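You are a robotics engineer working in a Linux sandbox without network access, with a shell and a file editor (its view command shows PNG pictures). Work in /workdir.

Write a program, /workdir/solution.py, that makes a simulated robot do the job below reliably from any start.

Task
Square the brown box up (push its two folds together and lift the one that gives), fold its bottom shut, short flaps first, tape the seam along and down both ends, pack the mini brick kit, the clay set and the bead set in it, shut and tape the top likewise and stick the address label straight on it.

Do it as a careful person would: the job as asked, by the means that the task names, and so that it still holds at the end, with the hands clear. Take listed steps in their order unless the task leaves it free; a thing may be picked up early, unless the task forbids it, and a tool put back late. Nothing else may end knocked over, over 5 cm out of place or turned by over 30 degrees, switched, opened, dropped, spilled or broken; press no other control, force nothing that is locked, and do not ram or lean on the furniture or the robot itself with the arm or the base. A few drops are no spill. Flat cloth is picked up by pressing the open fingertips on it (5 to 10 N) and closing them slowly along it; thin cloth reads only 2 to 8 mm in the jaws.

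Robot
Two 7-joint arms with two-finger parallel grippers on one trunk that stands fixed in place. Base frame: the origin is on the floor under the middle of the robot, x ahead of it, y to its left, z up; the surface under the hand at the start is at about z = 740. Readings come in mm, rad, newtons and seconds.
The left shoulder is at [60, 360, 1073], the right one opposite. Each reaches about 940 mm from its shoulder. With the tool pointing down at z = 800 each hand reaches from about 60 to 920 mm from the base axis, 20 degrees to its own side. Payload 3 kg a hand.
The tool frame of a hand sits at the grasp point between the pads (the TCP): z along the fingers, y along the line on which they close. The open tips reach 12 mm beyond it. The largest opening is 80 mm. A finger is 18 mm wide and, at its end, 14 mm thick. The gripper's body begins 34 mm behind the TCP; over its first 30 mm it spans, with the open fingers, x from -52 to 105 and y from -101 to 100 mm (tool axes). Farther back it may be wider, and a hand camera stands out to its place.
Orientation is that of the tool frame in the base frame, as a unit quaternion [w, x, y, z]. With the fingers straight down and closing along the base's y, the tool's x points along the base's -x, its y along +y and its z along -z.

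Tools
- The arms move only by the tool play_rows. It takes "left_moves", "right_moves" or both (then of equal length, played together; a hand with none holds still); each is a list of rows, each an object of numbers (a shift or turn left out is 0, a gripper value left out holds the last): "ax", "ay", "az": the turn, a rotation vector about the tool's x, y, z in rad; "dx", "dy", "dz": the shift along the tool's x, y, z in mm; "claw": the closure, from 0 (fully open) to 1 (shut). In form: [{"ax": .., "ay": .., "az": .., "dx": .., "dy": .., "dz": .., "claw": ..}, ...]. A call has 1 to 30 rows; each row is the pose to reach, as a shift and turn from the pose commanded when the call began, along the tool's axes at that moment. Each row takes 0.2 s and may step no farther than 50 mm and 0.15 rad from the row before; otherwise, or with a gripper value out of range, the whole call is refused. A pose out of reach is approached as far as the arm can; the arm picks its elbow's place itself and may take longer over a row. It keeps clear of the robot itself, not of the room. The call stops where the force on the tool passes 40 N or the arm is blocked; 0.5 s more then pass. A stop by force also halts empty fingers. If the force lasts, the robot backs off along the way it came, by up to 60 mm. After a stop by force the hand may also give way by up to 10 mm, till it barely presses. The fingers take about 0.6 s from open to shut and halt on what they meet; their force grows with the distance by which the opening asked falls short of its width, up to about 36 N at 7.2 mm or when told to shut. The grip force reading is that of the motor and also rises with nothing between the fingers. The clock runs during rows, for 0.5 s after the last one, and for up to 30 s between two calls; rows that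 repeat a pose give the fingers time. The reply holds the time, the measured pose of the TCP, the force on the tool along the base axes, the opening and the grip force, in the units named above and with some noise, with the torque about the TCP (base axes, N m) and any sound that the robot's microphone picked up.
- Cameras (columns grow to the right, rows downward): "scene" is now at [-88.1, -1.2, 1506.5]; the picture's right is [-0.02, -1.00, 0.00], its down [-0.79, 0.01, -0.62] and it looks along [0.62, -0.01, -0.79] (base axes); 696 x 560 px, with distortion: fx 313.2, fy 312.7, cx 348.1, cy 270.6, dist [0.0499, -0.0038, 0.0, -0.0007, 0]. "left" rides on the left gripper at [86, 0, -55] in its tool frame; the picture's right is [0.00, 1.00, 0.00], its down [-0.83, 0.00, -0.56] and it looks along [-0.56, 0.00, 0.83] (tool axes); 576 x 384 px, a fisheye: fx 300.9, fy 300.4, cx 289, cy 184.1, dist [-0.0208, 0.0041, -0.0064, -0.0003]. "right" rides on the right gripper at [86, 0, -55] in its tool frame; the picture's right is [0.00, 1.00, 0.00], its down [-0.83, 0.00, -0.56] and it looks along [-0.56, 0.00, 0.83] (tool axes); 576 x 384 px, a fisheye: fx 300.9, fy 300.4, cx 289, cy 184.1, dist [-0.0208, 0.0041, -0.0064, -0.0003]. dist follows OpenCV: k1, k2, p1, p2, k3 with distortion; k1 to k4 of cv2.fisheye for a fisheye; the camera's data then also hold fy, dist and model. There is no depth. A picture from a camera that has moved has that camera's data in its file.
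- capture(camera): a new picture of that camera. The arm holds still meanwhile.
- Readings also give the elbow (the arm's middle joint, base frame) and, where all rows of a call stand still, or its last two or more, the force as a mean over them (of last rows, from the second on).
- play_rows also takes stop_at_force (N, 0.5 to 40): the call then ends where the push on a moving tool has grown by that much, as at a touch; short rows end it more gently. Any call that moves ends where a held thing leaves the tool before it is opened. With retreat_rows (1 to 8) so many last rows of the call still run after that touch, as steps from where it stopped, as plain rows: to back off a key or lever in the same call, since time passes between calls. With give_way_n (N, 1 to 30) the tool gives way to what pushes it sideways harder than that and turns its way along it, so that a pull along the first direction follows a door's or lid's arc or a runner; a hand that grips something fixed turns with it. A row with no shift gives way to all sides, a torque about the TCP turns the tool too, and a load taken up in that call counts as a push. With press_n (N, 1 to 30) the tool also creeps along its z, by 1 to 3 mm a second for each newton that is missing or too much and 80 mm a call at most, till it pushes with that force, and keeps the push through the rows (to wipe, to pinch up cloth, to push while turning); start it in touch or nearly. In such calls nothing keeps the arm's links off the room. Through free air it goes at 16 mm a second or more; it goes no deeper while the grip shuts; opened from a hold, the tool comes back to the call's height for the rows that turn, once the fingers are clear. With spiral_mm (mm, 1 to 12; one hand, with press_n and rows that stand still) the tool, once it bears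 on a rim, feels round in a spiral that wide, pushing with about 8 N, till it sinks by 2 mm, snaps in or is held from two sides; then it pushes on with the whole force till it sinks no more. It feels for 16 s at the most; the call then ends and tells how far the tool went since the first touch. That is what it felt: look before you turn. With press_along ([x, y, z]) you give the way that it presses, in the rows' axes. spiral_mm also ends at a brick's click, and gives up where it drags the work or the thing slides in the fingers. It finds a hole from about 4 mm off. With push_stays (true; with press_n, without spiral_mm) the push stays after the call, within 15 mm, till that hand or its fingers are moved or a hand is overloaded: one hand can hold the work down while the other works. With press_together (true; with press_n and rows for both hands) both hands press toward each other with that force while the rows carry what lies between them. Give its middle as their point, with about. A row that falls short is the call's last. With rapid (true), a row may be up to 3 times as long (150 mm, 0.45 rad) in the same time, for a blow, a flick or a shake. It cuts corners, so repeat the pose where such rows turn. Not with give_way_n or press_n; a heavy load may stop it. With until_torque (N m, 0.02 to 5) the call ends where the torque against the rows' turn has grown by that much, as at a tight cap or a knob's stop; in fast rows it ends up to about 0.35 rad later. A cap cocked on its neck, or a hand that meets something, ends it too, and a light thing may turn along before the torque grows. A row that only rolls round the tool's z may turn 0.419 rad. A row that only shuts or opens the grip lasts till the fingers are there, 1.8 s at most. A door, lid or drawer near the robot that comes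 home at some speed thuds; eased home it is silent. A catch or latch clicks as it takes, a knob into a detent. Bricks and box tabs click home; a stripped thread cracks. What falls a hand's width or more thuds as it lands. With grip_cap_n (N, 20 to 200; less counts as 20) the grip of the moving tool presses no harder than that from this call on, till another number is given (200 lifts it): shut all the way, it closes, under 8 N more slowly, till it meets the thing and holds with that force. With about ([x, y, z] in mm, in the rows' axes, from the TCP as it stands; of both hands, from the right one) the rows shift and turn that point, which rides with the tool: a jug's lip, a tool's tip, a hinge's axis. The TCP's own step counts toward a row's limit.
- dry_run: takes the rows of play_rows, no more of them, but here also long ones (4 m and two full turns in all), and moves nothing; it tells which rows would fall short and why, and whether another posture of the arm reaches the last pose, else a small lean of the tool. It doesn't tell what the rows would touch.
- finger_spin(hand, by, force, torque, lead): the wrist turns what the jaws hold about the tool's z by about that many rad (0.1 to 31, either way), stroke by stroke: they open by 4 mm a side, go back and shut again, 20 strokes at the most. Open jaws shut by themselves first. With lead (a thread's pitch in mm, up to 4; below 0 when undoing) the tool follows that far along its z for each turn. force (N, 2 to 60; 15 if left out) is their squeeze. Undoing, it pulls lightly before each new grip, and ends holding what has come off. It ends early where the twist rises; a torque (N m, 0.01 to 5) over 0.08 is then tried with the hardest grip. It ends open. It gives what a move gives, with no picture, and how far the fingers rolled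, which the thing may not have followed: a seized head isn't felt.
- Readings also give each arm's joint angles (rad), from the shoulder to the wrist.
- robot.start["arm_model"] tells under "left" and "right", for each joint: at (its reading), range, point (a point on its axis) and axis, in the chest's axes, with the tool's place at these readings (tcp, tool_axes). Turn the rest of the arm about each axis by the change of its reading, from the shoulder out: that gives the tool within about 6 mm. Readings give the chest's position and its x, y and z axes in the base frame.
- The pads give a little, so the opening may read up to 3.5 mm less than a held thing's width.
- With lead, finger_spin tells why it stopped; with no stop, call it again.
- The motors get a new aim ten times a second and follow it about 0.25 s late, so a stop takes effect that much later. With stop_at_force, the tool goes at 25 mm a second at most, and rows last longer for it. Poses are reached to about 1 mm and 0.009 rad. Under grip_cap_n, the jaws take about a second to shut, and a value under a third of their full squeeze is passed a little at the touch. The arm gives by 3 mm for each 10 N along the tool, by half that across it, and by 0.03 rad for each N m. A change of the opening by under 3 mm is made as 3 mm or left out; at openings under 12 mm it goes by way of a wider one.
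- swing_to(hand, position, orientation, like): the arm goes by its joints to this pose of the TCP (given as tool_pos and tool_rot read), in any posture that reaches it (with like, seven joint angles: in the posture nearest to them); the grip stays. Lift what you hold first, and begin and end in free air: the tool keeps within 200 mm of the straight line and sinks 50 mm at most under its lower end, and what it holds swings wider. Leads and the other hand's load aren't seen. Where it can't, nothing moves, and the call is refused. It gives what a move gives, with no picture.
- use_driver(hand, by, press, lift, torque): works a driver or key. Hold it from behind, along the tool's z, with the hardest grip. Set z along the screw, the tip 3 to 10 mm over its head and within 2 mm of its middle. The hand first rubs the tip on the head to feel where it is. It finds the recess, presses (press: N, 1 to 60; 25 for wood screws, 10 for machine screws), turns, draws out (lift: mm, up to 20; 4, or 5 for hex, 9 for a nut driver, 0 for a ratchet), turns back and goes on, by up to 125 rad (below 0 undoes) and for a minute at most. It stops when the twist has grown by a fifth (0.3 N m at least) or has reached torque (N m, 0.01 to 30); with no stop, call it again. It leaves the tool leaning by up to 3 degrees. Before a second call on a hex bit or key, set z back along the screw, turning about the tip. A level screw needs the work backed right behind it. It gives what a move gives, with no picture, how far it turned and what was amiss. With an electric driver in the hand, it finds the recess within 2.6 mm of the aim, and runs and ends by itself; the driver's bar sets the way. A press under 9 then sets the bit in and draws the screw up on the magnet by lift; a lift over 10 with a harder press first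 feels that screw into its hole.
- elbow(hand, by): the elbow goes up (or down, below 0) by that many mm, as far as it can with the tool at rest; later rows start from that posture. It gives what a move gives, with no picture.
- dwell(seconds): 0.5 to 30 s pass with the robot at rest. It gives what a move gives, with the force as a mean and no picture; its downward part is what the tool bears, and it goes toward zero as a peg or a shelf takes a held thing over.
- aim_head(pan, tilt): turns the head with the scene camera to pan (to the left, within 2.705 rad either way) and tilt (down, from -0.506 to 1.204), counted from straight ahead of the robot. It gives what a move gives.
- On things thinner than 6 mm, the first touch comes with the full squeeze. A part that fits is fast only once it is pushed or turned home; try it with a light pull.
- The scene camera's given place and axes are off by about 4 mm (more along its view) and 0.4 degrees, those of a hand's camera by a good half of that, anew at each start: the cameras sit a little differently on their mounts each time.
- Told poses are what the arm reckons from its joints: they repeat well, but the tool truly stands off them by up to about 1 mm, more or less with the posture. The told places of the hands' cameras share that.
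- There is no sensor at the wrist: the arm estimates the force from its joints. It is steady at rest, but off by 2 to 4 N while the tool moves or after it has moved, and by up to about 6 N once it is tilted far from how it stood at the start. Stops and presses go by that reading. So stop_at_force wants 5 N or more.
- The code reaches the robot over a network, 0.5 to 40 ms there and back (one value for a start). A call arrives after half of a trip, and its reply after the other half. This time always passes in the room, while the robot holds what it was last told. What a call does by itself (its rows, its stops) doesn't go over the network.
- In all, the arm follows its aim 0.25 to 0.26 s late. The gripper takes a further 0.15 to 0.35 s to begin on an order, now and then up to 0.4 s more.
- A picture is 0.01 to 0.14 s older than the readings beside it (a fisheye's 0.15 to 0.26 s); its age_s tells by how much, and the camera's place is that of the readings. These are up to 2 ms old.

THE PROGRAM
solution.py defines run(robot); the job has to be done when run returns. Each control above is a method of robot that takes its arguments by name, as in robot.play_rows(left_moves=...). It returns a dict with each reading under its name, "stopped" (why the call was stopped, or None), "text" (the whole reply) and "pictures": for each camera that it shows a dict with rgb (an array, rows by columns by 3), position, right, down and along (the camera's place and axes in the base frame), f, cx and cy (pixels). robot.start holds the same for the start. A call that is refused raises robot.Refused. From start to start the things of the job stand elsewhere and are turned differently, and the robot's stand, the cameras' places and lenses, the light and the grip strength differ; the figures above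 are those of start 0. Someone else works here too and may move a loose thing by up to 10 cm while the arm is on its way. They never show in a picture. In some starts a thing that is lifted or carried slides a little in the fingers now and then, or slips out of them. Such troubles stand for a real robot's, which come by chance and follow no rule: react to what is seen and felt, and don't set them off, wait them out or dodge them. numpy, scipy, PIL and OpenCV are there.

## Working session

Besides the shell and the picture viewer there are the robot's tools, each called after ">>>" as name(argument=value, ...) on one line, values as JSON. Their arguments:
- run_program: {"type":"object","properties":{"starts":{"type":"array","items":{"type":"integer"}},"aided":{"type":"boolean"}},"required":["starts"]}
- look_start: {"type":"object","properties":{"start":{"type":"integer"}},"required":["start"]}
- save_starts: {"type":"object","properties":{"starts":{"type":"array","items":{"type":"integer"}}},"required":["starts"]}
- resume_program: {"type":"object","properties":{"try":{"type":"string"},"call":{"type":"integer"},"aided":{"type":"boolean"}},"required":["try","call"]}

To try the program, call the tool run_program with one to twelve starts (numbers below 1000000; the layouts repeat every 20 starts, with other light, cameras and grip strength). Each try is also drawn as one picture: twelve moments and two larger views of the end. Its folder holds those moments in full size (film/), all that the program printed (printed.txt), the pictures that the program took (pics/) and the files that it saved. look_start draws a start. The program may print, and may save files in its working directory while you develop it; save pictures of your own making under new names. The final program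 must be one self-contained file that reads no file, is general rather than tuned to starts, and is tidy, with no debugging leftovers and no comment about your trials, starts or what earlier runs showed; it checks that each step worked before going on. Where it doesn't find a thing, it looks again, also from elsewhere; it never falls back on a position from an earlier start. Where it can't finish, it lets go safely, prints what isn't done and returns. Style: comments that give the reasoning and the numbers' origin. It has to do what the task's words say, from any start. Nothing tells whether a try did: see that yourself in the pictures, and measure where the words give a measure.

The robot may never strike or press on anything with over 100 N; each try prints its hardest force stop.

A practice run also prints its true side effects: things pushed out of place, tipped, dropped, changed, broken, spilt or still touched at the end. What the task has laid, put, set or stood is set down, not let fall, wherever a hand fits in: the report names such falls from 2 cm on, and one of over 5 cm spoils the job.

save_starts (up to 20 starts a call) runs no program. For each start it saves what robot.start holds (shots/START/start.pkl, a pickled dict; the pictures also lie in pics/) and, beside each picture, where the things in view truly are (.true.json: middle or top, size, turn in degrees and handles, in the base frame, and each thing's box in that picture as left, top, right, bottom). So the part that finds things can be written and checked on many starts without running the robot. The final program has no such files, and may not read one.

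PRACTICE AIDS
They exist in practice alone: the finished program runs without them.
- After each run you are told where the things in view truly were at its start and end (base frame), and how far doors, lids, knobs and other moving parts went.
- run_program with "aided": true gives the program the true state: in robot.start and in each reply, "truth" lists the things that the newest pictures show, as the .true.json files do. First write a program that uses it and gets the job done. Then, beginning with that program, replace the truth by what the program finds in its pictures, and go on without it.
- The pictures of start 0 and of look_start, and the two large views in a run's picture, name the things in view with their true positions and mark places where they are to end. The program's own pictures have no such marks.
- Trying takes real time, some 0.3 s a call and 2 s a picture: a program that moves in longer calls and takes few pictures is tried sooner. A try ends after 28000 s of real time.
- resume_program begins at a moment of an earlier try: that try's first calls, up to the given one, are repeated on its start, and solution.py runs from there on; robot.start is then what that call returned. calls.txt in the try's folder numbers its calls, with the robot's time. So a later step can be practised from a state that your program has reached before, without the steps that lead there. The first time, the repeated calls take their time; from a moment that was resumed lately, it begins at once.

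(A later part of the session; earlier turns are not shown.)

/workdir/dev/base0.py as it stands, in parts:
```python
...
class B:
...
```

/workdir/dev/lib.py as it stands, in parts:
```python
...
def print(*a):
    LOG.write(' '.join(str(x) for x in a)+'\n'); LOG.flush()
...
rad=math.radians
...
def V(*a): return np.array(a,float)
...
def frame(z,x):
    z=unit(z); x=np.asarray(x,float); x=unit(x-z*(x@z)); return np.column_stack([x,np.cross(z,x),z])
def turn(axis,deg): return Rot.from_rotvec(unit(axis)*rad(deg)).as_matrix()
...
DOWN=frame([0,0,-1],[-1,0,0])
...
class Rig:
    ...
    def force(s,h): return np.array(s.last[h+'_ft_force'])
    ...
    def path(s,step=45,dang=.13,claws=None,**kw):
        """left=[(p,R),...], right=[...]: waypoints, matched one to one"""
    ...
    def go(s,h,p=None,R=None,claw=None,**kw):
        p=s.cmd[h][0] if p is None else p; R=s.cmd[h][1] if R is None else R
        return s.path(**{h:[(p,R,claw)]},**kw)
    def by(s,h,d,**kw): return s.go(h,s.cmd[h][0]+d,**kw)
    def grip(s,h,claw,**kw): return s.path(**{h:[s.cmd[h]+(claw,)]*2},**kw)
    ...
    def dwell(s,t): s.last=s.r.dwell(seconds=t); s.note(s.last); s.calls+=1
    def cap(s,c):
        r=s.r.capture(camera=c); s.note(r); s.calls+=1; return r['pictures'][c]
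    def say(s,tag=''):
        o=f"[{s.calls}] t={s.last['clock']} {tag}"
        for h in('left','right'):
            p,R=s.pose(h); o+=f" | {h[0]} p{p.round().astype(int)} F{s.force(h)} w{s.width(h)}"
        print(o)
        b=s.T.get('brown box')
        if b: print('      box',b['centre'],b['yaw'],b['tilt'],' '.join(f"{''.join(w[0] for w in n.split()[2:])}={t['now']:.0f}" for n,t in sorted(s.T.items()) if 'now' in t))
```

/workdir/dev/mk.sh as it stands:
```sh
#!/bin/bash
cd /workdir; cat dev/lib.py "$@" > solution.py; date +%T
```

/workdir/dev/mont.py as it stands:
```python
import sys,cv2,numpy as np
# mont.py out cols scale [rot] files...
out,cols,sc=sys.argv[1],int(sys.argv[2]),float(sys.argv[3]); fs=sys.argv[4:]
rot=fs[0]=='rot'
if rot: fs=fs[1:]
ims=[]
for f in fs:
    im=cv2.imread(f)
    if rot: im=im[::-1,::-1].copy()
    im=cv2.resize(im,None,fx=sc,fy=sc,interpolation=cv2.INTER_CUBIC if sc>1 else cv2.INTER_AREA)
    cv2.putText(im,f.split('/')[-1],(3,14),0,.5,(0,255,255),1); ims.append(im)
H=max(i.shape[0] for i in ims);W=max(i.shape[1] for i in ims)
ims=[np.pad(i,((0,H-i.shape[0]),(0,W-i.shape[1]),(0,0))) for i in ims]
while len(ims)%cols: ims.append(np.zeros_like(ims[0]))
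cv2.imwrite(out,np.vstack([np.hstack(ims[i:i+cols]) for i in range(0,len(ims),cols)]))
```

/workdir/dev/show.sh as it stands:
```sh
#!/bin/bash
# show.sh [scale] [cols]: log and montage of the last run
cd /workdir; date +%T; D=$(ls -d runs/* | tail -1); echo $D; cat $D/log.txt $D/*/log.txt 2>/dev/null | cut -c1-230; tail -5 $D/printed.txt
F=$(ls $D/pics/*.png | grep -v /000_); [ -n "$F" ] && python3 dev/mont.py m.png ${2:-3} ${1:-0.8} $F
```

```bash
cd /workdir; dev/show.sh 1.2 2
```

```text
18:51:47
runs/009_start7
[0] t=14.6 start | l p[470 -20 753] F[-1.6 13.8  4.8] w48.0 | r p[ 470 -443  803] F[ -1.9 -19.6   1.1] w48.0
      box [471.0, -148.0, 756.0] -90.0 7 bbf=0 btf=0 bw=178 fbf=0 ftf=0 lbf=0 ltf=0 lw=2
[1] t=15.3  | l p[471 -19 753] F[-2.  14.8  5.4] w48.0 | r p[ 471 -443  804] F[ -3.2 -20.7   0.3] w48.0
      box [471.0, -147.0, 756.0] -90.0 7 bbf=0 btf=0 bw=178 fbf=0 ftf=0 lbf=0 ltf=0 lw=2
[471.0, -112.0, 759.0] [471.0, -315.0, 786.0]
[2] t=16.0  | l p[471 -19 753] F[-1.6 17.1  5.2] w48.0 | r p[ 471 -442  803] F[ -2.1 -24.4   1.7] w48.0
      box [471.0, -146.0, 756.0] -90.0 7 bbf=0 btf=0 bw=178 fbf=0 ftf=0 lbf=0 ltf=0 lw=2
[471.0, -111.0, 759.0] [471.0, -314.0, 786.0]
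[3] t=16.7  | l p[471 -18 753] F[-2.1 18.6  6.6] w48.0 | r p[ 470 -441  803] F[ -1.7 -27.5   2.2] w48.0
      box [471.0, -146.0, 756.0] -90.0 7 bbf=0 btf=0 bw=178 fbf=0 ftf=0 lbf=0 ltf=0 lw=2
[471.0, -110.0, 759.0] [471.0, -313.0, 786.0]
[4] t=17.4  | l p[471 -17 753] F[-1.5 19.3  5.8] w48.0 | r p[ 470 -441  803] F[  0.2 -27.6   2.4] w48.0
      box [471.0, -145.0, 756.0] -90.0 7 bbf=0 btf=0 bw=178 fbf=0 ftf=0 lbf=0 ltf=0 lw=2
[471.0, -109.0, 759.0] [471.0, -313.0, 786.0]
[5] t=18.1  | l p[471 -16 753] F[-2.  21.7  7.3] w48.0 | r p[ 471 -440  803] F[ -1.1 -31.1   3.6] w48.0
      box [471.0, -144.0, 756.0] -90.0 7 bbf=0 btf=0 bw=178 fbf=0 ftf=0 lbf=0 ltf=0 lw=2
[471.0, -109.0, 759.0] [471.0, -312.0, 786.0]
[6] t=18.8  | l p[471 -16 753] F[-0.1 23.4  6.7] w48.0 | r p[ 471 -436  803] F[  0.  -21.4   4.3] w48.0
      box [471.0, -146.0, 742.0] -90.0 0 bbf=0 btf=0 bw=161 fbf=0 ftf=0 lbf=0 ltf=0 lw=19
[471.0, -105.0, 773.0] [471.0, -306.0, 801.0]
[7] t=19.5  | l p[471 -16 753] F[-0.4 23.2  6.4] w48.0 | r p[ 471 -436  804] F[ -0.8 -24.8   5.7] w48.0
      box [471.0, -146.0, 742.0] -90.0 0 bbf=0 btf=0 bw=161 fbf=0 ftf=0 lbf=0 ltf=0 lw=19
[471.0, -105.0, 773.0] [471.0, -306.0, 801.0]
[8] t=20.2  | l p[471 -16 753] F[-0.3 23.8  6.6] w48.0 | r p[ 471 -435  804] F[ -0.4 -29.2   7.2] w48.0
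      box [471.0, -145.0, 742.0] -90.0 0 bbf=0 btf=0 bw=161 fbf=0 ftf=0 lbf=0 ltf=0 lw=19
[471.0, -105.0, 773.0] [471.0, -306.0, 801.0]
[9] t=20.9  | l p[471 -16 754] F[-0.3 25.6  6.1] w48.0 | r p[ 471 -435  804] F[ -0.8 -31.6   7.7] w48.0
      box [471.0, -145.0, 742.0] -90.0 0 bbf=0 btf=0 bw=161 fbf=0 ftf=0 lbf=0 ltf=0 lw=19
[471.0, -104.0, 773.0] [471.0, -305.0, 801.0]
[10] t=21.6  | l p[471 -15 754] F[-1.8 26.6  6.3] w48.0 | r p[ 471 -433  804] F[ -1.7 -34.1   8.6] w48.0
      box [472.0, -144.0, 742.0] -90.0 0 bbf=0 btf=0 bw=161 fbf=0 ftf=0 lbf=0 ltf=0 lw=19
[472.0, -103.0, 773.0] [472.0, -304.0, 802.0]
[11] t=22.4  | l p[472 -14 753] F[-1.5 28.4  6.9] w48.0 | r p[ 471 -433  804] F[ -1.9 -37.1   9.3] w48.0
      box [472.0, -143.0, 742.0] -90.0 0 bbf=0 btf=0 bw=161 fbf=0 ftf=0 lbf=0 ltf=0 lw=19
[472.0, -103.0, 773.0] [472.0, -304.0, 802.0]
```

View /workdir/m.png

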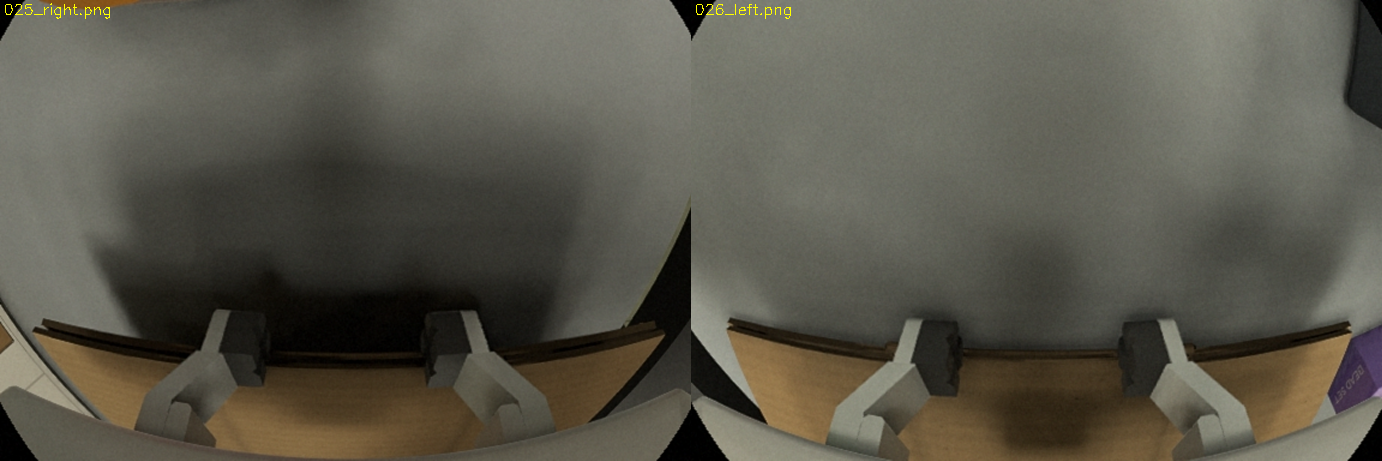

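```bash
cd /workdir; cat >> dev/lib.py <<'EOF'
def lean(d,t):  # fingers down, leaning t deg toward horizontal direction d, camera behind
    return frame(-Z*math.cos(rad(t))+d*math.sin(rad(t)),-d)
EDGE=V(-9,0,12)
def at(P,R,pt=EDGE): return (P-R@pt,R)
def cosd(a): return math.cos(rad(a))
def sind(a): return math.sin(rad(a))
EOF
cat > dev/e4.py <<'EOF'
def run(robot):
    g=Rig(robot); g.say('start'); U=Y
    O=V(471,-151,740); B=lambda u,v,w:O+u*U+v*X+w*Z
    RR=lean(U,0)
    def arc(th,sq=0):
        r=170; F=B(-120-r*cosd(th)+sq,0,3+r*sind(th))
        return at(F-Z*12,RR)
    g.path(left=[at(B(121,0,2),lean(-U,0))],right=[arc(20,1)]); g.say()
    g.path(right=[arc(t,1) for t in np.linspace(20,45,8)]); g.say(f'th 45')
    g.path(left=[at(B(121,0,2),lean(-U,20)),at(B(116,-15,25),lean(-U,35))],step=6); g.say('left up')
    g.path(right=[arc(t,0) for t in np.linspace(45,70,8)]); g.say(f'th 70')
    g.path(left=[at(B(122,-15,25),lean(-U,35))],right=[arc(75)],step=6); g.say('left up')
    g.path(right=[arc(t,-1) for t in np.linspace(75,90,8)]); g.say(f'th 90')
    g.cap('scene')
    for t in (80,70,55,40):
        g.path(right=[arc(t,-1)],step=8); g.dwell(1); g.say(f'back {t}')
    g.cap('scene')
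    g.dwell(10); g.say('10 s')
EOF
dev/mk.sh dev/e4.py
```

```text
18:52:16
```

>>> resume_program(try="runs/009_start7", call=15, aided=true)

```text
start 7: the program ran to its end; ended at 52 s after 17 calls; force stops 1, the hardest at 40 N; side effects: none; picture: runs/010_start7/film.png
truly, at the start (base frame, mm): brown box middle [470.0, -155.0, 742.0], turned -90.0 degrees; mini brick kit middle [314.0, 197.0, 760.0], turned 87.0 degrees; brown box inside top [425.0, -155.0, 828.0], turned -90.0 degrees; clay set middle [426.0, 196.0, 760.0], turned -67.0 degrees; bead set middle [692.0, -53.0, 757.0], turned 8.0 degrees; address label middle [570.0, 120.0, 815.0], turned -90.0 degrees; label feeder middle [596.0, 120.0, 777.0], turned -90.0 degrees; brown box back top flap middle [564.0, -325.0, 752.0], turned to 0.0 degrees (shut 90.0, open 0.0); brown box front top flap middle [564.0, -155.0, 742.0], turned to 0.0 degrees (shut 90.0, open 0.0); brown box left top flap middle [560.0, -120.0, 749.0], turned to 0.0 degrees (shut 90.0, open 0.0); brown box back wall middle [470.0, -325.0, 752.0], turned to 178.0 degrees (shut 90.0, open 0.0); brown box left wall middle [470.0, -120.0, 749.0], turned to 2.0 degrees (shut 90.0, open 0.0); brown box back bottom flap middle [376.0, -325.0, 752.0], turned to 0.0 degrees (shut 90.0, open 0.0); brown box front bottom flap middle [376.0, -155.0, 742.0], turned to 0.0 degrees (shut 90.0, open 0.0); brown box left bottom flap middle [380.0, -120.0, 749.0], turned to 0.0 degrees (shut 90.0, open 0.0); box leaflet middle [869.0, -260.0, 873.0], turned -90.0 degrees
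truly, at the end (base frame, mm): brown box middle [467.0, -138.0, 742.0], turned -90.0 degrees; mini brick kit middle [314.0, 197.0, 760.0], turned 87.0 degrees; brown box inside top [422.0, -139.0, 828.0], turned -90.0 degrees; clay set middle [426.0, 196.0, 760.0], turned -67.0 degrees; bead set middle [692.0, -53.0, 757.0], turned 8.0 degrees; brown box left wall middle [467.0, -92.0, 786.0], turned to 28.6 degrees (shut 90.0, open 0.0); brown box right wall middle [468.0, -334.0, 783.0], turned to 28.6 degrees (shut 90.0, open 0.0); brown box left bottom flap middle [377.0, -93.0, 786.0], turned to 0.0 degrees (shut 90.0, open 0.0); brown box back wall middle [468.0, -287.0, 827.0], turned to 151.4 degrees (shut 90.0, open 0.0); brown box left top flap middle [556.0, -91.0, 786.0], turned to 0.0 degrees (shut 90.0, open 0.0); brown box right top flap middle [558.0, -333.0, 783.0], turned to -0.0 degrees (shut 90.0, open 0.0); brown box right bottom flap middle [378.0, -334.0, 783.0], turned to -0.0 degrees (shut 90.0, open 0.0); brown box front bottom flap middle [373.0, -139.0, 742.0], turned to 0.0 degrees (shut 90.0, open 0.0); brown box back top flap middle [562.0, -287.0, 827.0], turned to 0.0 degrees (shut 90.0, open 0.0); brown box back bottom flap middle [374.0, -288.0, 827.0], turned to 0.0 degrees (shut 90.0, open 0.0); brown box front top flap middle [561.0, -138.0, 742.0], turned to 0.1 degrees (shut 90.0, open 0.0)
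truly, parts that move: brown box back top flap turns from 90 (shut) to 0 (open) degrees: 0 at the start, 0 to 0 on the way, 0 at the end; brown box front top flap turns from 90 (shut) to 0 (open) degrees: 0 at the start, 0 to 0.1 on the way, 0.1 at the end; brown box left top flap turns from 90 (shut) to 0 (open) degrees: 0 at the start, 0 to 0 on the way, 0 at the end; brown box back wall turns from 90 (shut) to 0 (open) degrees: 178 at the start, 82.5 to 178 on the way, 151.4 at the end; brown box left wall turns from 90 (shut) to 0 (open) degrees: 2 at the start, 2 to 97.5 on the way, 28.6 at the end; brown box back bottom flap turns from 90 (shut) to 0 (open) degrees: 0 at the start, 0 to 0 on the way, 0 at the end; brown box front bottom flap turns from 90 (shut) to 0 (open) degrees: 0 at the start, 0 to 0.1 on the way, 0 at the end; brown box left bottom flap turns from 90 (shut) to 0 (open) degrees: 0 at the start, 0 to 0 on the way, 0 at the end
```

```bash
cd /workdir; dev/show.sh 1 2
```

```text
18:53:49
runs/010_start7
[0] t=18.8 start | l p[471 -16 753] F[-0.1 23.4  6.7] w48.0 | r p[ 471 -436  803] F[  0.  -21.4   4.3] w48.0
      box [471.0, -146.0, 742.0] -90.0 0 btf=0 bw=161 fbf=0 lbf=0 ltf=0 lw=19 rbf=-0 rtf=-0 rw=19
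[1] t=19.5  | l p[471 -20 753] F[-0.3 25.5  5.2] w48.0 | r p[ 471 -439  802] F[  0.7 -24.3   5.5] w48.0
      box [472.0, -148.0, 742.0] -90.0 0 btf=0 bw=162 fbf=0 lbf=0 ltf=0 lw=18 rbf=-0 rtf=-0 rw=18
   # 2 ['stopped in row 8 (right hand): the force on the tool passed its limit at 40 N (the readings are from after the']
[2] t=21.8 th 45 | l p[471 -18 753] F[0.  2.  1.6] w48.0 | r p[ 472 -404  864] F[-1.9 -4.4  0.3] w48.0
      box [472.0, -149.0, 742.0] -90.0 0 btf=0 bw=137 fbf=0 ftf=0 lbf=0 ltf=0 lw=43 rbf=-0 rtf=-0 rw=43
[3] t=23.9 left up | l p[458 -17 769] F[1.2 6.5 1.4] w48.2 | r p[ 472 -404  865] F[-0.4 -6.2  3. ] w48.0
      box [463.0, -151.0, 752.0] -88.0 5 bbf=0 btf=0 bw=131 fbf=0 ftf=0 lbf=0 ltf=0 lw=49 rbf=-0 rtf=-0 rw=49
[4] t=26.0 th 70 | l p[457 -18 768] F[ 0.8  2.5 -0.1] w48.2 | r p[ 471 -338  904] F[-1.5 -4.4  1.9] w48.2
      box [463.0, -153.0, 753.0] -88.0 5 bbf=0 btf=0 bw=103 fbf=0 ftf=0 lbf=0 ltf=0 lw=77 rbf=-0 rtf=-0 rw=77
[5] t=27.1 left up | l p[457 -13 768] F[2.  1.1 1.3] w48.0 | r p[ 471 -324  908] F[-1.6 -3.7 -0.4] w48.0
      box [462.0, -148.0, 753.0] -88.0 5 bbf=0 btf=0 bw=100 fbf=0 ftf=0 lbf=0 ltf=0 lw=80 rbf=-0 rtf=-0 rw=80
[6] t=29.2 th 90 | l p[457 -13 768] F[1.1 1.6 0.1] w48.0 | r p[ 471 -281  913] F[-1.3 -5.   0.9] w48.2
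      box [464.0, -156.0, 752.0] -87.0 5 bbf=0 btf=0 bw=82 fbf=0 ftf=0 lbf=0 ltf=0 lw=98 rbf=-0 rtf=-0 rw=98
[9] t=32.1 back 80 | l p[457 -13 769] F[0.3 0.5 1.1] w48.0 | r p[ 471 -310  911] F[-0.6 -0.5 -0.9] w48.0
      box [466.0, -148.0, 743.0] -89.0 0 bbf=0 btf=0 bw=100 fbf=0 ftf=0 lbf=0 ltf=0 lw=80 rbf=-0 rtf=-0 rw=80
[11] t=34.9 back 70 | l p[457 -13 769] F[0.1 0.3 1.2] w48.0 | r p[ 471 -339  903] F[-1.  -1.1 -0.3] w48.0
      box [467.0, -144.0, 743.0] -89.0 1 bbf=0 btf=0 bw=113 fbf=0 ftf=0 lbf=0 ltf=0 lw=67 rbf=-0 rtf=-0 rw=67
[13] t=38.1 back 55 | l p[457 -13 769] F[1.  0.8 1. ] w48.0 | r p[ 471 -378  883] F[-1.2  0.6  0.2] w48.0
      box [467.0, -139.0, 742.0] -90.0 0 bbf=0 btf=0 bw=129 fbf=0 ftf=0 lbf=0 ltf=0 lw=51 rbf=-0 rtf=-0 rw=51
[15] t=41.3 back 40 | l p[457 -14 769] F[0.9 0.8 1. ] w48.0 | r p[ 471 -411  853] F[-1.3 -0.1  0.4] w48.0
      box [467.0, -138.0, 742.0] -90.0 0 bbf=0 btf=0 bw=151 fbf=0 ftf=0 lbf=0 ltf=0 lw=29 rbf=-0 rtf=-0 rw=29
[17] t=51.8 10 s | l p[457 -14 769] F[0.9 0.8 1. ] w48.0 | r p[ 471 -411  853] F[-1.3  0.1  0.4] w48.0
      box [467.0, -138.0, 742.0] -90.0 0 bbf=0 btf=0 bw=151 fbf=0 ftf=0 lbf=0 ltf=0 lw=29 rbf=-0 rtf=-0 rw=29
```

View /workdir/m.png

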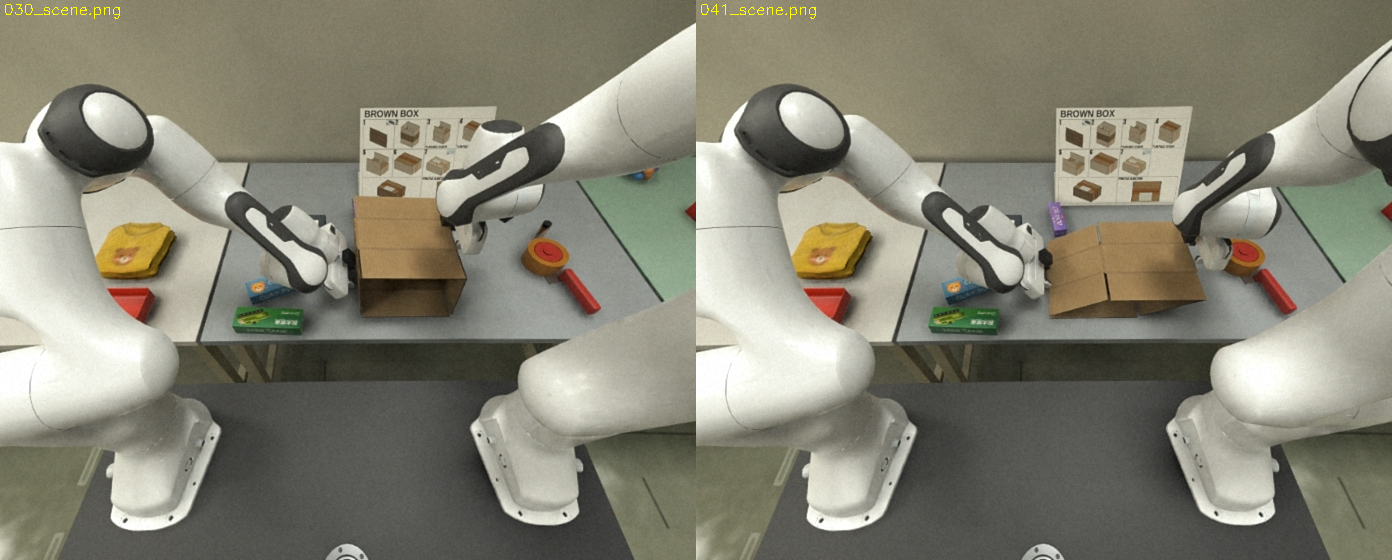

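```bash
cd /workdir; cat > dev/e4.py <<'EOF'
def run(robot):
    g=Rig(robot); g.say('start'); U=Y
    RR=lean(U,0)
    g.go('right',V(468,-286,905),RR,step=5); g.say()
    g.go('right',V(468,-287,884),RR,step=5); g.say()
    for i in range(10):
        g.by('right',V(0,0,-2)); 
        if g.force('right')[2]>10: break
    g.say('palm')
    g.path(left=[(g.cmd['left'][0]+V(0,25,30),g.cmd['left'][1]),(V(430,120,1050),lean(-U,0))]); g.say('left away')
    c=V(*g.T['brown box']['centre']); O=V(468,c[1],740); B=lambda u,v,w:O+u*U+v*X+w*Z
    def arc(th,dr=0):
        F=B(-120-(170+dr)*cosd(th)-2,0,3.5+(170+dr)*sind(th)); ph=min(th-90,48)
        d=min(49/cosd(ph)-11*math.tan(rad(ph)),57-43*math.tan(rad(ph)))
        return at(F,lean(U,-ph),V(-9,0,12-d))
    print(arc(90)[0],g.cmd['right'][0]); dr=g.cmd['right'][0][2]-arc(90)[0][2]
    for t in range(95,146,5):
        g.path(right=[arc(t,dr)],step=5); g.say(f'th {t}')
        f=np.linalg.norm(g.force('right')); dr+=np.clip((f-12)*.25,-3,3)
        if g.last['stopped']: break
    g.cap('scene')
    g.by('right',V(0,-30,40),step=5); g.say(); g.by('right',V(0,-100,80),step=10); g.dwell(2); g.say('free'); g.cap('scene')
EOF
dev/mk.sh dev/e4.py
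```

```text
18:55:28
```

>>> resume_program(try="runs/010_start7", call=21, aided=true)

```text
start 7: the program ran to its end; ended at 56 s after 21 calls; force stops 2, the hardest at 45 N; side effects: none; picture: runs/011_start7/film.png
truly, at the start (base frame, mm): brown box middle [470.0, -155.0, 742.0], turned -90.0 degrees; mini brick kit middle [314.0, 197.0, 760.0], turned 87.0 degrees; brown box inside top [425.0, -155.0, 828.0], turned -90.0 degrees; clay set middle [426.0, 196.0, 760.0], turned -67.0 degrees; bead set middle [692.0, -53.0, 757.0], turned 8.0 degrees; address label middle [570.0, 120.0, 815.0], turned -90.0 degrees; label feeder middle [596.0, 120.0, 777.0], turned -90.0 degrees; brown box back top flap middle [564.0, -325.0, 752.0], turned to 0.0 degrees (shut 90.0, open 0.0); brown box front top flap middle [564.0, -155.0, 742.0], turned to 0.0 degrees (shut 90.0, open 0.0); brown box left top flap middle [560.0, -120.0, 749.0], turned to 0.0 degrees (shut 90.0, open 0.0); brown box back wall middle [470.0, -325.0, 752.0], turned to 178.0 degrees (shut 90.0, open 0.0); brown box left wall middle [470.0, -120.0, 749.0], turned to 2.0 degrees (shut 90.0, open 0.0); brown box back bottom flap middle [376.0, -325.0, 752.0], turned to 0.0 degrees (shut 90.0, open 0.0); brown box front bottom flap middle [376.0, -155.0, 742.0], turned to 0.0 degrees (shut 90.0, open 0.0); brown box left bottom flap middle [380.0, -120.0, 749.0], turned to 0.0 degrees (shut 90.0, open 0.0); box leaflet middle [869.0, -260.0, 873.0], turned -90.0 degrees
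truly, at the end (base frame, mm): brown box middle [467.0, -135.0, 742.0], turned -90.0 degrees; mini brick kit middle [314.0, 197.0, 760.0], turned 87.0 degrees; clay set middle [424.0, 208.0, 760.0], turned -66.0 degrees; bead set middle [692.0, -53.0, 757.0], turned 8.0 degrees; address label middle [570.0, 120.0, 815.0], turned -90.0 degrees; brown box back wall middle [467.0, -145.0, 915.0], turned to 93.5 degrees (shut 90.0, open 0.0); brown box right wall middle [466.0, -262.0, 828.0], turned to 86.5 degrees (shut 90.0, open 0.0); brown box right top flap middle [556.0, -262.0, 828.0], turned to -0.0 degrees (shut 90.0, open 0.0); brown box back top flap middle [560.0, -146.0, 916.0], turned to -1.1 degrees (shut 90.0, open 0.0); brown box right bottom flap middle [376.0, -261.0, 828.0], turned to -0.0 degrees (shut 90.0, open 0.0); brown box back bottom flap middle [373.0, -144.0, 915.0], turned to 0.0 degrees (shut 90.0, open 0.0); brown box left wall middle [467.0, -18.0, 829.0], turned to 86.5 degrees (shut 90.0, open 0.0); brown box left bottom flap middle [378.0, -17.0, 829.0], turned to 0.0 degrees (shut 90.0, open 0.0); brown box left top flap middle [557.0, -20.0, 829.0], turned to 1.3 degrees (shut 90.0, open 0.0); brown box front top flap middle [561.0, -136.0, 742.0], turned to 0.1 degrees (shut 90.0, open 0.0); brown box front bottom flap middle [373.0, -134.0, 742.0], turned to 0.3 degrees (shut 90.0, open 0.0)
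truly, parts that move: brown box back top flap turns from 90 (shut) to 0 (open) degrees: 0 at the start, -1.1 to 0 on the way, -1.1 at the end; brown box front top flap turns from 90 (shut) to 0 (open) degrees: 0 at the start, 0 to 0.1 on the way, 0.1 at the end; brown box left top flap turns from 90 (shut) to 0 (open) degrees: 0 at the start, 0 to 2.7 on the way, 1.3 at the end; brown box back wall turns from 90 (shut) to 0 (open) degrees: 178 at the start, 45 to 178 on the way, 93.5 at the end; brown box left wall turns from 90 (shut) to 0 (open) degrees: 2 at the start, 2 to 135 on the way, 86.5 at the end; brown box back bottom flap turns from 90 (shut) to 0 (open) degrees: 0 at the start, 0 to 0 on the way, 0 at the end; brown box front bottom flap turns from 90 (shut) to 0 (open) degrees: 0 at the start, 0 to 0.4 on the way, 0.3 at the end; brown box left bottom flap turns from 90 (shut) to 0 (open) degrees: 0 at the start, 0 to 0 on the way, 0 at the end
```

```bash
cd /workdir; dev/show.sh 1 2 | sed -e 's/ | l p[^|]*//' -e 's/[a-z]*f=-\?0 //g'
```

```text
18:56:58
runs/011_start7
[0] t=29.2 start| r p[ 471 -281  913] F[-1.3 -5.   0.9] w48.2
      box [464.0, -156.0, 752.0] -87.0 5 bw=82 lw=98 rw=98
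[1] t=30.3 | r p[ 468 -286  905] F[-0.5 -2.   0.9] w48.0
      box [465.0, -153.0, 742.0] -89.0 0 bw=90 lw=90 rw=90
[2] t=31.8 | r p[ 468 -288  885] F[-1.3 -3.   2.5] w48.2
      box [465.0, -151.0, 742.0] -90.0 0 bw=91 lw=89 rw=89
[5] t=34.0 palm| r p[ 468 -287  882] F[-3.2 -3.3 11. ] w48.0
      box [465.0, -152.0, 742.0] -90.0 0 bw=90 lw=90 rw=90
[6] t=36.0 left away| r p[ 469 -287  882] F[-1.1 -1.9  9.1] w48.0
      box [465.0, -152.0, 742.0] -90.0 0 bw=90 lw=90 rw=90
[ 468.  -283.   876.5] [ 468. -287.  878.]
[7] t=37.4 th 95| r p[ 469 -272  881] F[-0.5 -2.7  4.4] w48.0
      box [465.0, -152.0, 742.0] -90.0 0 bw=84 lw=96 rw=96
[8] t=38.6 th 100| r p[ 468 -260  878] F[ 0.1 -2.2  3.4] w48.0
      box [465.0, -151.0, 742.0] -90.0 0 bw=78 lw=102 rw=102
[9] t=39.8 th 105| r p[ 469 -247  878] F[ 0.8 -0.2  4.9] w48.0
      box [465.0, -151.0, 742.0] -90.0 0 bw=72 lw=108 rw=108
[10] t=40.9 th 110| r p[ 469 -235  877] F[-2.2  0.   6.3] w48.0
      box [465.0, -151.0, 742.0] -90.0 0 bw=67 lw=113 rw=113
[11] t=42.0 th 115| r p[ 469 -222  876] F[-1.3  0.9  5.6] w48.0
      box [465.0, -151.0, 742.0] -90.0 0 bw=61 lw=119 rw=119
[12] t=43.1 th 120| r p[ 469 -210  873] F[-0.8  1.   3.9] w48.0
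      box [465.0, -152.0, 742.0] -90.0 0 bw=56 lw=124 rw=124
[13] t=44.2 th 125| r p[ 468 -197  869] F[-1.  -3.1  3. ] w48.0
      box [465.0, -153.0, 742.0] -90.0 0 bw=50 lw=130 rw=130
[14] t=45.3 th 130| r p[ 469 -184  866] F[-1.  -2.9  4. ] w48.0
      box [465.0, -152.0, 742.0] -90.0 0 bw=45 lw=135 rw=135
[15] t=46.4 th 135| r p[ 471 -171  867] F[-0.9 -8.8 22.2] w48.0
      box [467.0, -139.0, 742.0] -90.0 0 bw=45 lw=135 rw=135
   # 16 ['stopped in row 4 (right hand): the force on the tool passed its limit at 45 N (the readings are from after the']
[16] t=47.8 th 140| r p[ 473 -162  868] F[ 1.3 -1.1  5.6] w48.0
      box [467.0, -134.0, 742.0] -90.0 0 btf=-1 bw=45 ltf=3 lw=135 rw=135
[18] t=50.3 | r p[ 472 -192  907] F[ 0.2 -1.   0.9] w48.0
      box [467.0, -135.0, 742.0] -90.0 0 btf=-1 bw=65 ltf=1 lw=115 rw=115
[20] t=55.9 free| r p[ 472 -290  989] F[0.5 0.9 0.4] w48.0
      box [467.0, -135.0, 742.0] -90.0 0 btf=-1 bw=94 ltf=1 lw=86 rw=86
```

View /workdir/m.png

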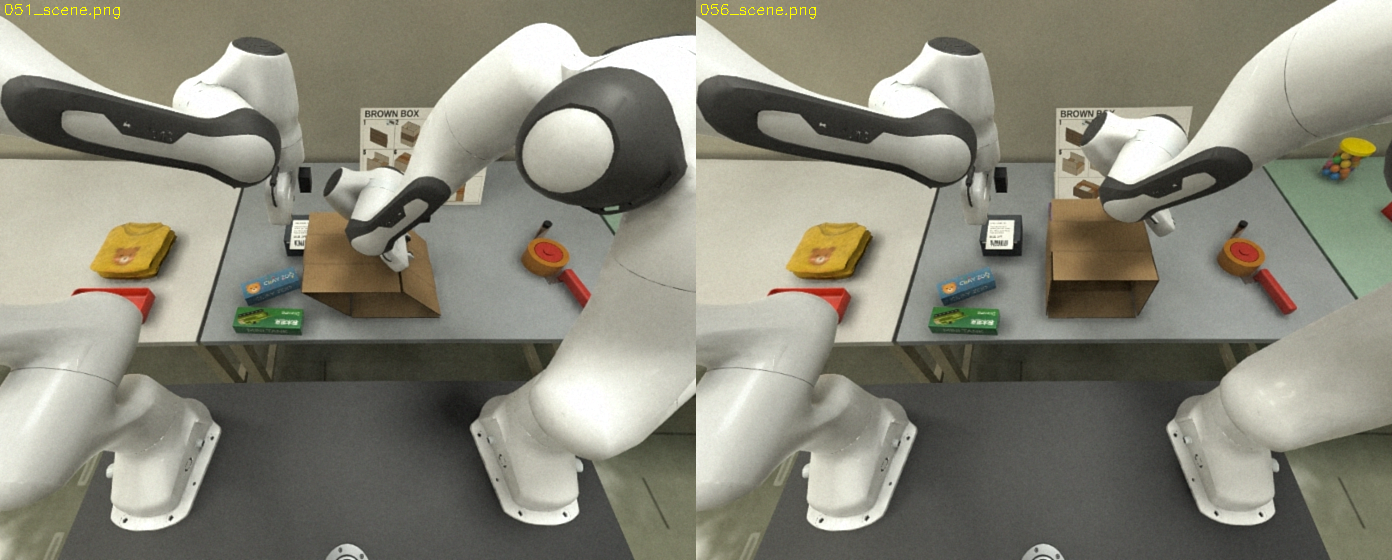

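```bash
cd /workdir; cat >> dev/lib.py <<'EOF'
def torque(g,h): return np.array(g.last[h+'_wrist_torque'])
def gunpose(roller,T,N,al,inhand):
    gx=-(T*cosd(al)+N*sind(al)); gy=-T*sind(al)+N*cosd(al); gz=np.cross(gx,gy)
    R=np.column_stack([-gx,gy,-gz]); return roller-R@inhand,R
EOF
cat > dev/e5.py <<'EOF'
def run(robot):
    g=Rig(robot); G=V(479,-596,769); Rg=turn(Z,10); W=lambda x,y,z:G+Rg@V(x,y,z)
    def say(t): g.say(t); print('      tq',np.array2string(torque(g,'right'),precision=2),g.last['right_finger_force'],g.T.get('red tape gun',{}).get('centre'),g.T.get('red tape gun',{}).get('tilt'),np.array2string(V(*g.last['right_joint angles']),precision=2))
    R=Rg@DOWN
    g.path(right=[(W(-45,-17,120),R,.4)],left=[(V(470,-120,900),lean(-Y,0),0)])
    g.path(right=[(W(-45,-17,0),R,.4)],left=[(V(470,-120,775),lean(-Y,0),0)],step=25); say('down')
    g.grip('right',1); say('grip')
    g.by('right',V(0,0,150),step=15); say('lift'); g.cap('left')
    g.go('left',V(470,-120,763),step=3); 
    for i in range(6):
        if g.force('left')[2]>12: break
        g.by('left',V(0,0,-1.5))
    IH=V(-186.5,-33.5,0); P=lambda x,z,al:gunpose(V(x,-300,z),-X,Z,al,IH)
    g.path(right=[P(570,850,50)]); say('turned'); g.cap('left'); g.cap('scene')
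    g.path(right=[P(570,785,50)],step=15); say('near'); f0=g.force('right')
    z=785
    while z>740:
        z-=3; g.path(right=[P(570,z,50)]); 
        if g.force('right')[2]-f0[2]>7: break
    say(f'pressed {z}'); g.cap('left')
    g.path(right=[P(520,z,50)],step=6); say('50')
    g.path(right=[P(460,z,50)],step=6); say('110'); g.cap('left')
    g.path(right=[P(430,z+40,50)],step=6); say('lifted'); g.cap('left')
    for al in(80,110,130):
        g.path(right=[P(430-(al-50)/10,z+40,al)],step=20); say(f'al {al}'); g.cap('left')
    g.path(right=[P(390,z+60,130)],step=6); say('pull'); g.cap('left'); g.cap('scene')
EOF
dev/mk.sh dev/e5.py
```

```text
18:58:01
```

>>> run_program(starts=[7], aided=true)

```text
start 7: the program ran to its end; ended at 37 s after 37 calls; force stops 0; side effects: order box left is still touched; order box left bottom is still touched; order box left top is still touched; order gun is still touched; picture: runs/012_start7/film.png
truly, at the start (base frame, mm): brown box middle [470.0, -155.0, 742.0], turned -90.0 degrees; mini brick kit middle [314.0, 197.0, 760.0], turned 87.0 degrees; brown box inside top [425.0, -155.0, 828.0], turned -90.0 degrees; clay set middle [426.0, 196.0, 760.0], turned -67.0 degrees; bead set middle [692.0, -53.0, 757.0], turned 8.0 degrees; address label middle [570.0, 120.0, 815.0], turned -90.0 degrees; label feeder middle [596.0, 120.0, 777.0], turned -90.0 degrees; brown box back top flap middle [564.0, -325.0, 752.0], turned to 0.0 degrees (shut 90.0, open 0.0); brown box front top flap middle [564.0, -155.0, 742.0], turned to 0.0 degrees (shut 90.0, open 0.0); brown box left top flap middle [560.0, -120.0, 749.0], turned to 0.0 degrees (shut 90.0, open 0.0); brown box back wall middle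 [470.0, -325.0, 752.0], turned to 178.0 degrees (shut 90.0, open 0.0); brown box left wall middle [470.0, -120.0, 749.0], turned to 2.0 degrees (shut 90.0, open 0.0); brown box back bottom flap middle [376.0, -325.0, 752.0], turned to 0.0 degrees (shut 90.0, open 0.0); brown box front bottom flap middle [376.0, -155.0, 742.0], turned to 0.0 degrees (shut 90.0, open 0.0); brown box left bottom flap middle [380.0, -120.0, 749.0], turned to 0.0 degrees (shut 90.0, open 0.0); box leaflet middle [869.0, -260.0, 873.0], turned -90.0 degrees
truly, at the end (base frame, mm): brown box middle [471.0, -155.0, 742.0], turned -90.0 degrees; mini brick kit middle [314.0, 197.0, 760.0], turned 87.0 degrees; brown box inside top [426.0, -155.0, 828.0], turned -90.0 degrees; clay set middle [426.0, 196.0, 760.0], turned -67.0 degrees; bead set middle [692.0, -53.0, 757.0], turned 8.0 degrees; address label middle [570.0, 120.0, 815.0], turned -90.0 degrees; brown box left wall middle [471.0, -120.0, 749.0], turned to 2.0 degrees (shut 90.0, open 0.0); red tape gun middle [520.0, -300.0, 897.0], turned 180.0 degrees; brown box left top flap middle [561.0, -120.0, 748.0], turned to 0.0 degrees (shut 90.0, open 0.0); brown box left bottom flap middle [381.0, -120.0, 748.0], turned to 0.0 degrees (shut 90.0, open 0.0); brown box front top flap middle [564.0, -155.0, 742.0], turned to 0.0 degrees (shut 90.0, open 0.0); brown box front bottom flap middle [377.0, -155.0, 742.0], turned to 0.0 degrees (shut 90.0, open 0.0); brown box back top flap middle [564.0, -325.0, 751.0], turned to 0.4 degrees (shut 90.0, open 0.0); brown box back wall middle [470.0, -325.0, 752.0], turned to 178.0 degrees (shut 90.0, open 0.0); brown box back bottom flap middle [376.0, -325.0, 752.0], turned to 0.0 degrees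 (shut 90.0, open 0.0); label feeder middle [596.0, 120.0, 777.0], turned -90.0 degrees
truly, parts that move: brown box back top flap turns from 90 (shut) to 0 (open) degrees: 0 at the start, 0 to 0.4 on the way, 0.4 at the end; brown box front top flap turns from 90 (shut) to 0 (open) degrees: 0 at the start, 0 to 0 on the way, 0 at the end; brown box left top flap turns from 90 (shut) to 0 (open) degrees: 0 at the start, 0 to 0 on the way, 0 at the end; brown box back wall turns from 90 (shut) to 0 (open) degrees: 178 at the start, 178 to 178 on the way, 178 at the end; brown box left wall turns from 90 (shut) to 0 (open) degrees: 2 at the start, 2 to 2 on the way, 2 at the end; brown box back bottom flap turns from 90 (shut) to 0 (open) degrees: 0 at the start, 0 to 0 on the way, 0 at the end; brown box front bottom flap turns from 90 (shut) to 0 (open) degrees: 0 at the start, 0 to 0 on the way, 0 at the end; brown box left bottom flap turns from 90 (shut) to 0 (open) degrees: 0 at the start, 0 to 0 on the way, 0 at the end
```

```bash
cd /workdir; dev/show.sh .8 4 | sed -e 's/ | l p[^|]*//' -e '/^ *box/d'
```

```text
19:00:32
runs/012_start7
[2] t=4.6 down| r p[ 438 -620  769] F[-1.   0.  -0.1] w48.0
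      tq [ 0.03 -0.12 -0.08] 0.1 [479.0, -596.0, 769.0] 0 [-0.34  0.42 -0.21  2.49  0.33  0.25 -1.02]
[3] t=5.9 grip| r p[ 437 -620  769] F[ 1.2 -0.6  0.7] w22.0
      tq [ 0.27 -0.04  0.01] 37.1 [479.0, -596.0, 769.0] 0 [-0.34  0.42 -0.2   2.49  0.33  0.25 -1.02]
[4] t=8.7 lift| r p[ 437 -621  919] F[-0.1 -0.9 -3.7] w22.0
      tq [-0.02  0.4   0.03] 36.9 [479.0, -597.0, 919.0] 0 [-0.22 -0.01 -0.39  2.52 -0.02  0.63 -0.76]
[11] t=16.3 turned| r p[ 475 -301 1014] F[-0.8 -2.4 -7.3] w22.0
      tq [ 0.36  0.11 -0.55] 37.2 [518.0, -300.0, 991.0] 90 [-0.15  0.15 -0.23  2.44  1.26  1.8  -0.19]
[14] t=17.8 near| r p[ 476 -300  950] F[-1.6 -1.5 -7.7] w22.0
      tq [ 0.4   0.16 -0.64] 37.1 [518.0, -300.0, 926.0] 90 [-0.15  0.33 -0.22  2.4   1.26  1.78 -0.32]
[22] t=23.5 pressed 761| r p[ 475 -300  927] F[-1.  -1.   0.2] w22.0
      tq [ 0.16 -0.22 -0.44] 37.3 [518.0, -299.0, 905.0] 90 [-0.13  0.39 -0.24  2.38  1.27  1.78 -0.38]
[24] t=25.8 50| r p[ 426 -300  927] F[ 0.7 -2.5 -2.1] w22.0
      tq [ 0.47 -0.52 -0.48] 37.2 [469.0, -300.0, 905.0] 90 [-0.14  0.31 -0.27  2.52  1.22  1.76 -0.45]
[25] t=28.3 110| r p[ 366 -301  927] F[ 0.1 -0.3 -1.7] w22.0
      tq [ 0.39 -0.51 -0.44] 37.3 [409.0, -300.0, 905.0] 90 [-0.17  0.23 -0.3   2.67  1.14  1.74 -0.52]
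[27] t=30.6 lifted| r p[ 336 -300  965] F[  0.5   0.1 -10. ] w22.0
      tq [ 0.61  0.2  -0.36] 37.2 [378.0, -300.0, 942.0] 90 [-0.19  0.03 -0.34  2.79  1.07  1.74 -0.42]
[29] t=32.3 al 80| r p[ 427 -299  991] F[-1.7 -1.9 -7.2] w22.0
      tq [ 0.29  0.14 -0.62] 36.8 [453.0, -299.0, 950.0] 90 [-0.13  0.12 -0.28  2.57  1.21  1.78  0.24]
[31] t=33.8 al 110| r p[ 520 -300  965] F[-1.4  0.4 -7.8] w22.0
      tq [ 0.31 -0.06 -0.52] 37.0 [521.0, -300.0, 917.0] 90 [-0.1   0.37 -0.24  2.28  1.32  1.8   0.81]
[33] t=35.3 al 130| r p[ 568 -300  922] F[-0.6 -1.2 -6.6] w22.0
      tq [ 0.24 -0.12 -0.51] 37.3 [552.0, -300.0, 876.0] 90 [-0.08  0.56 -0.24  2.09  1.38  1.81  1.15]
[35] t=37.2 pull| r p[ 536 -300  942] F[ 0.6 -0.7 -9. ] w22.0
      tq [ 0.59 -0.26 -0.3 ] 37.2 [520.0, -300.0, 897.0] 90 [-0.08  0.46 -0.26  2.21  1.34  1.81  1.13]
```

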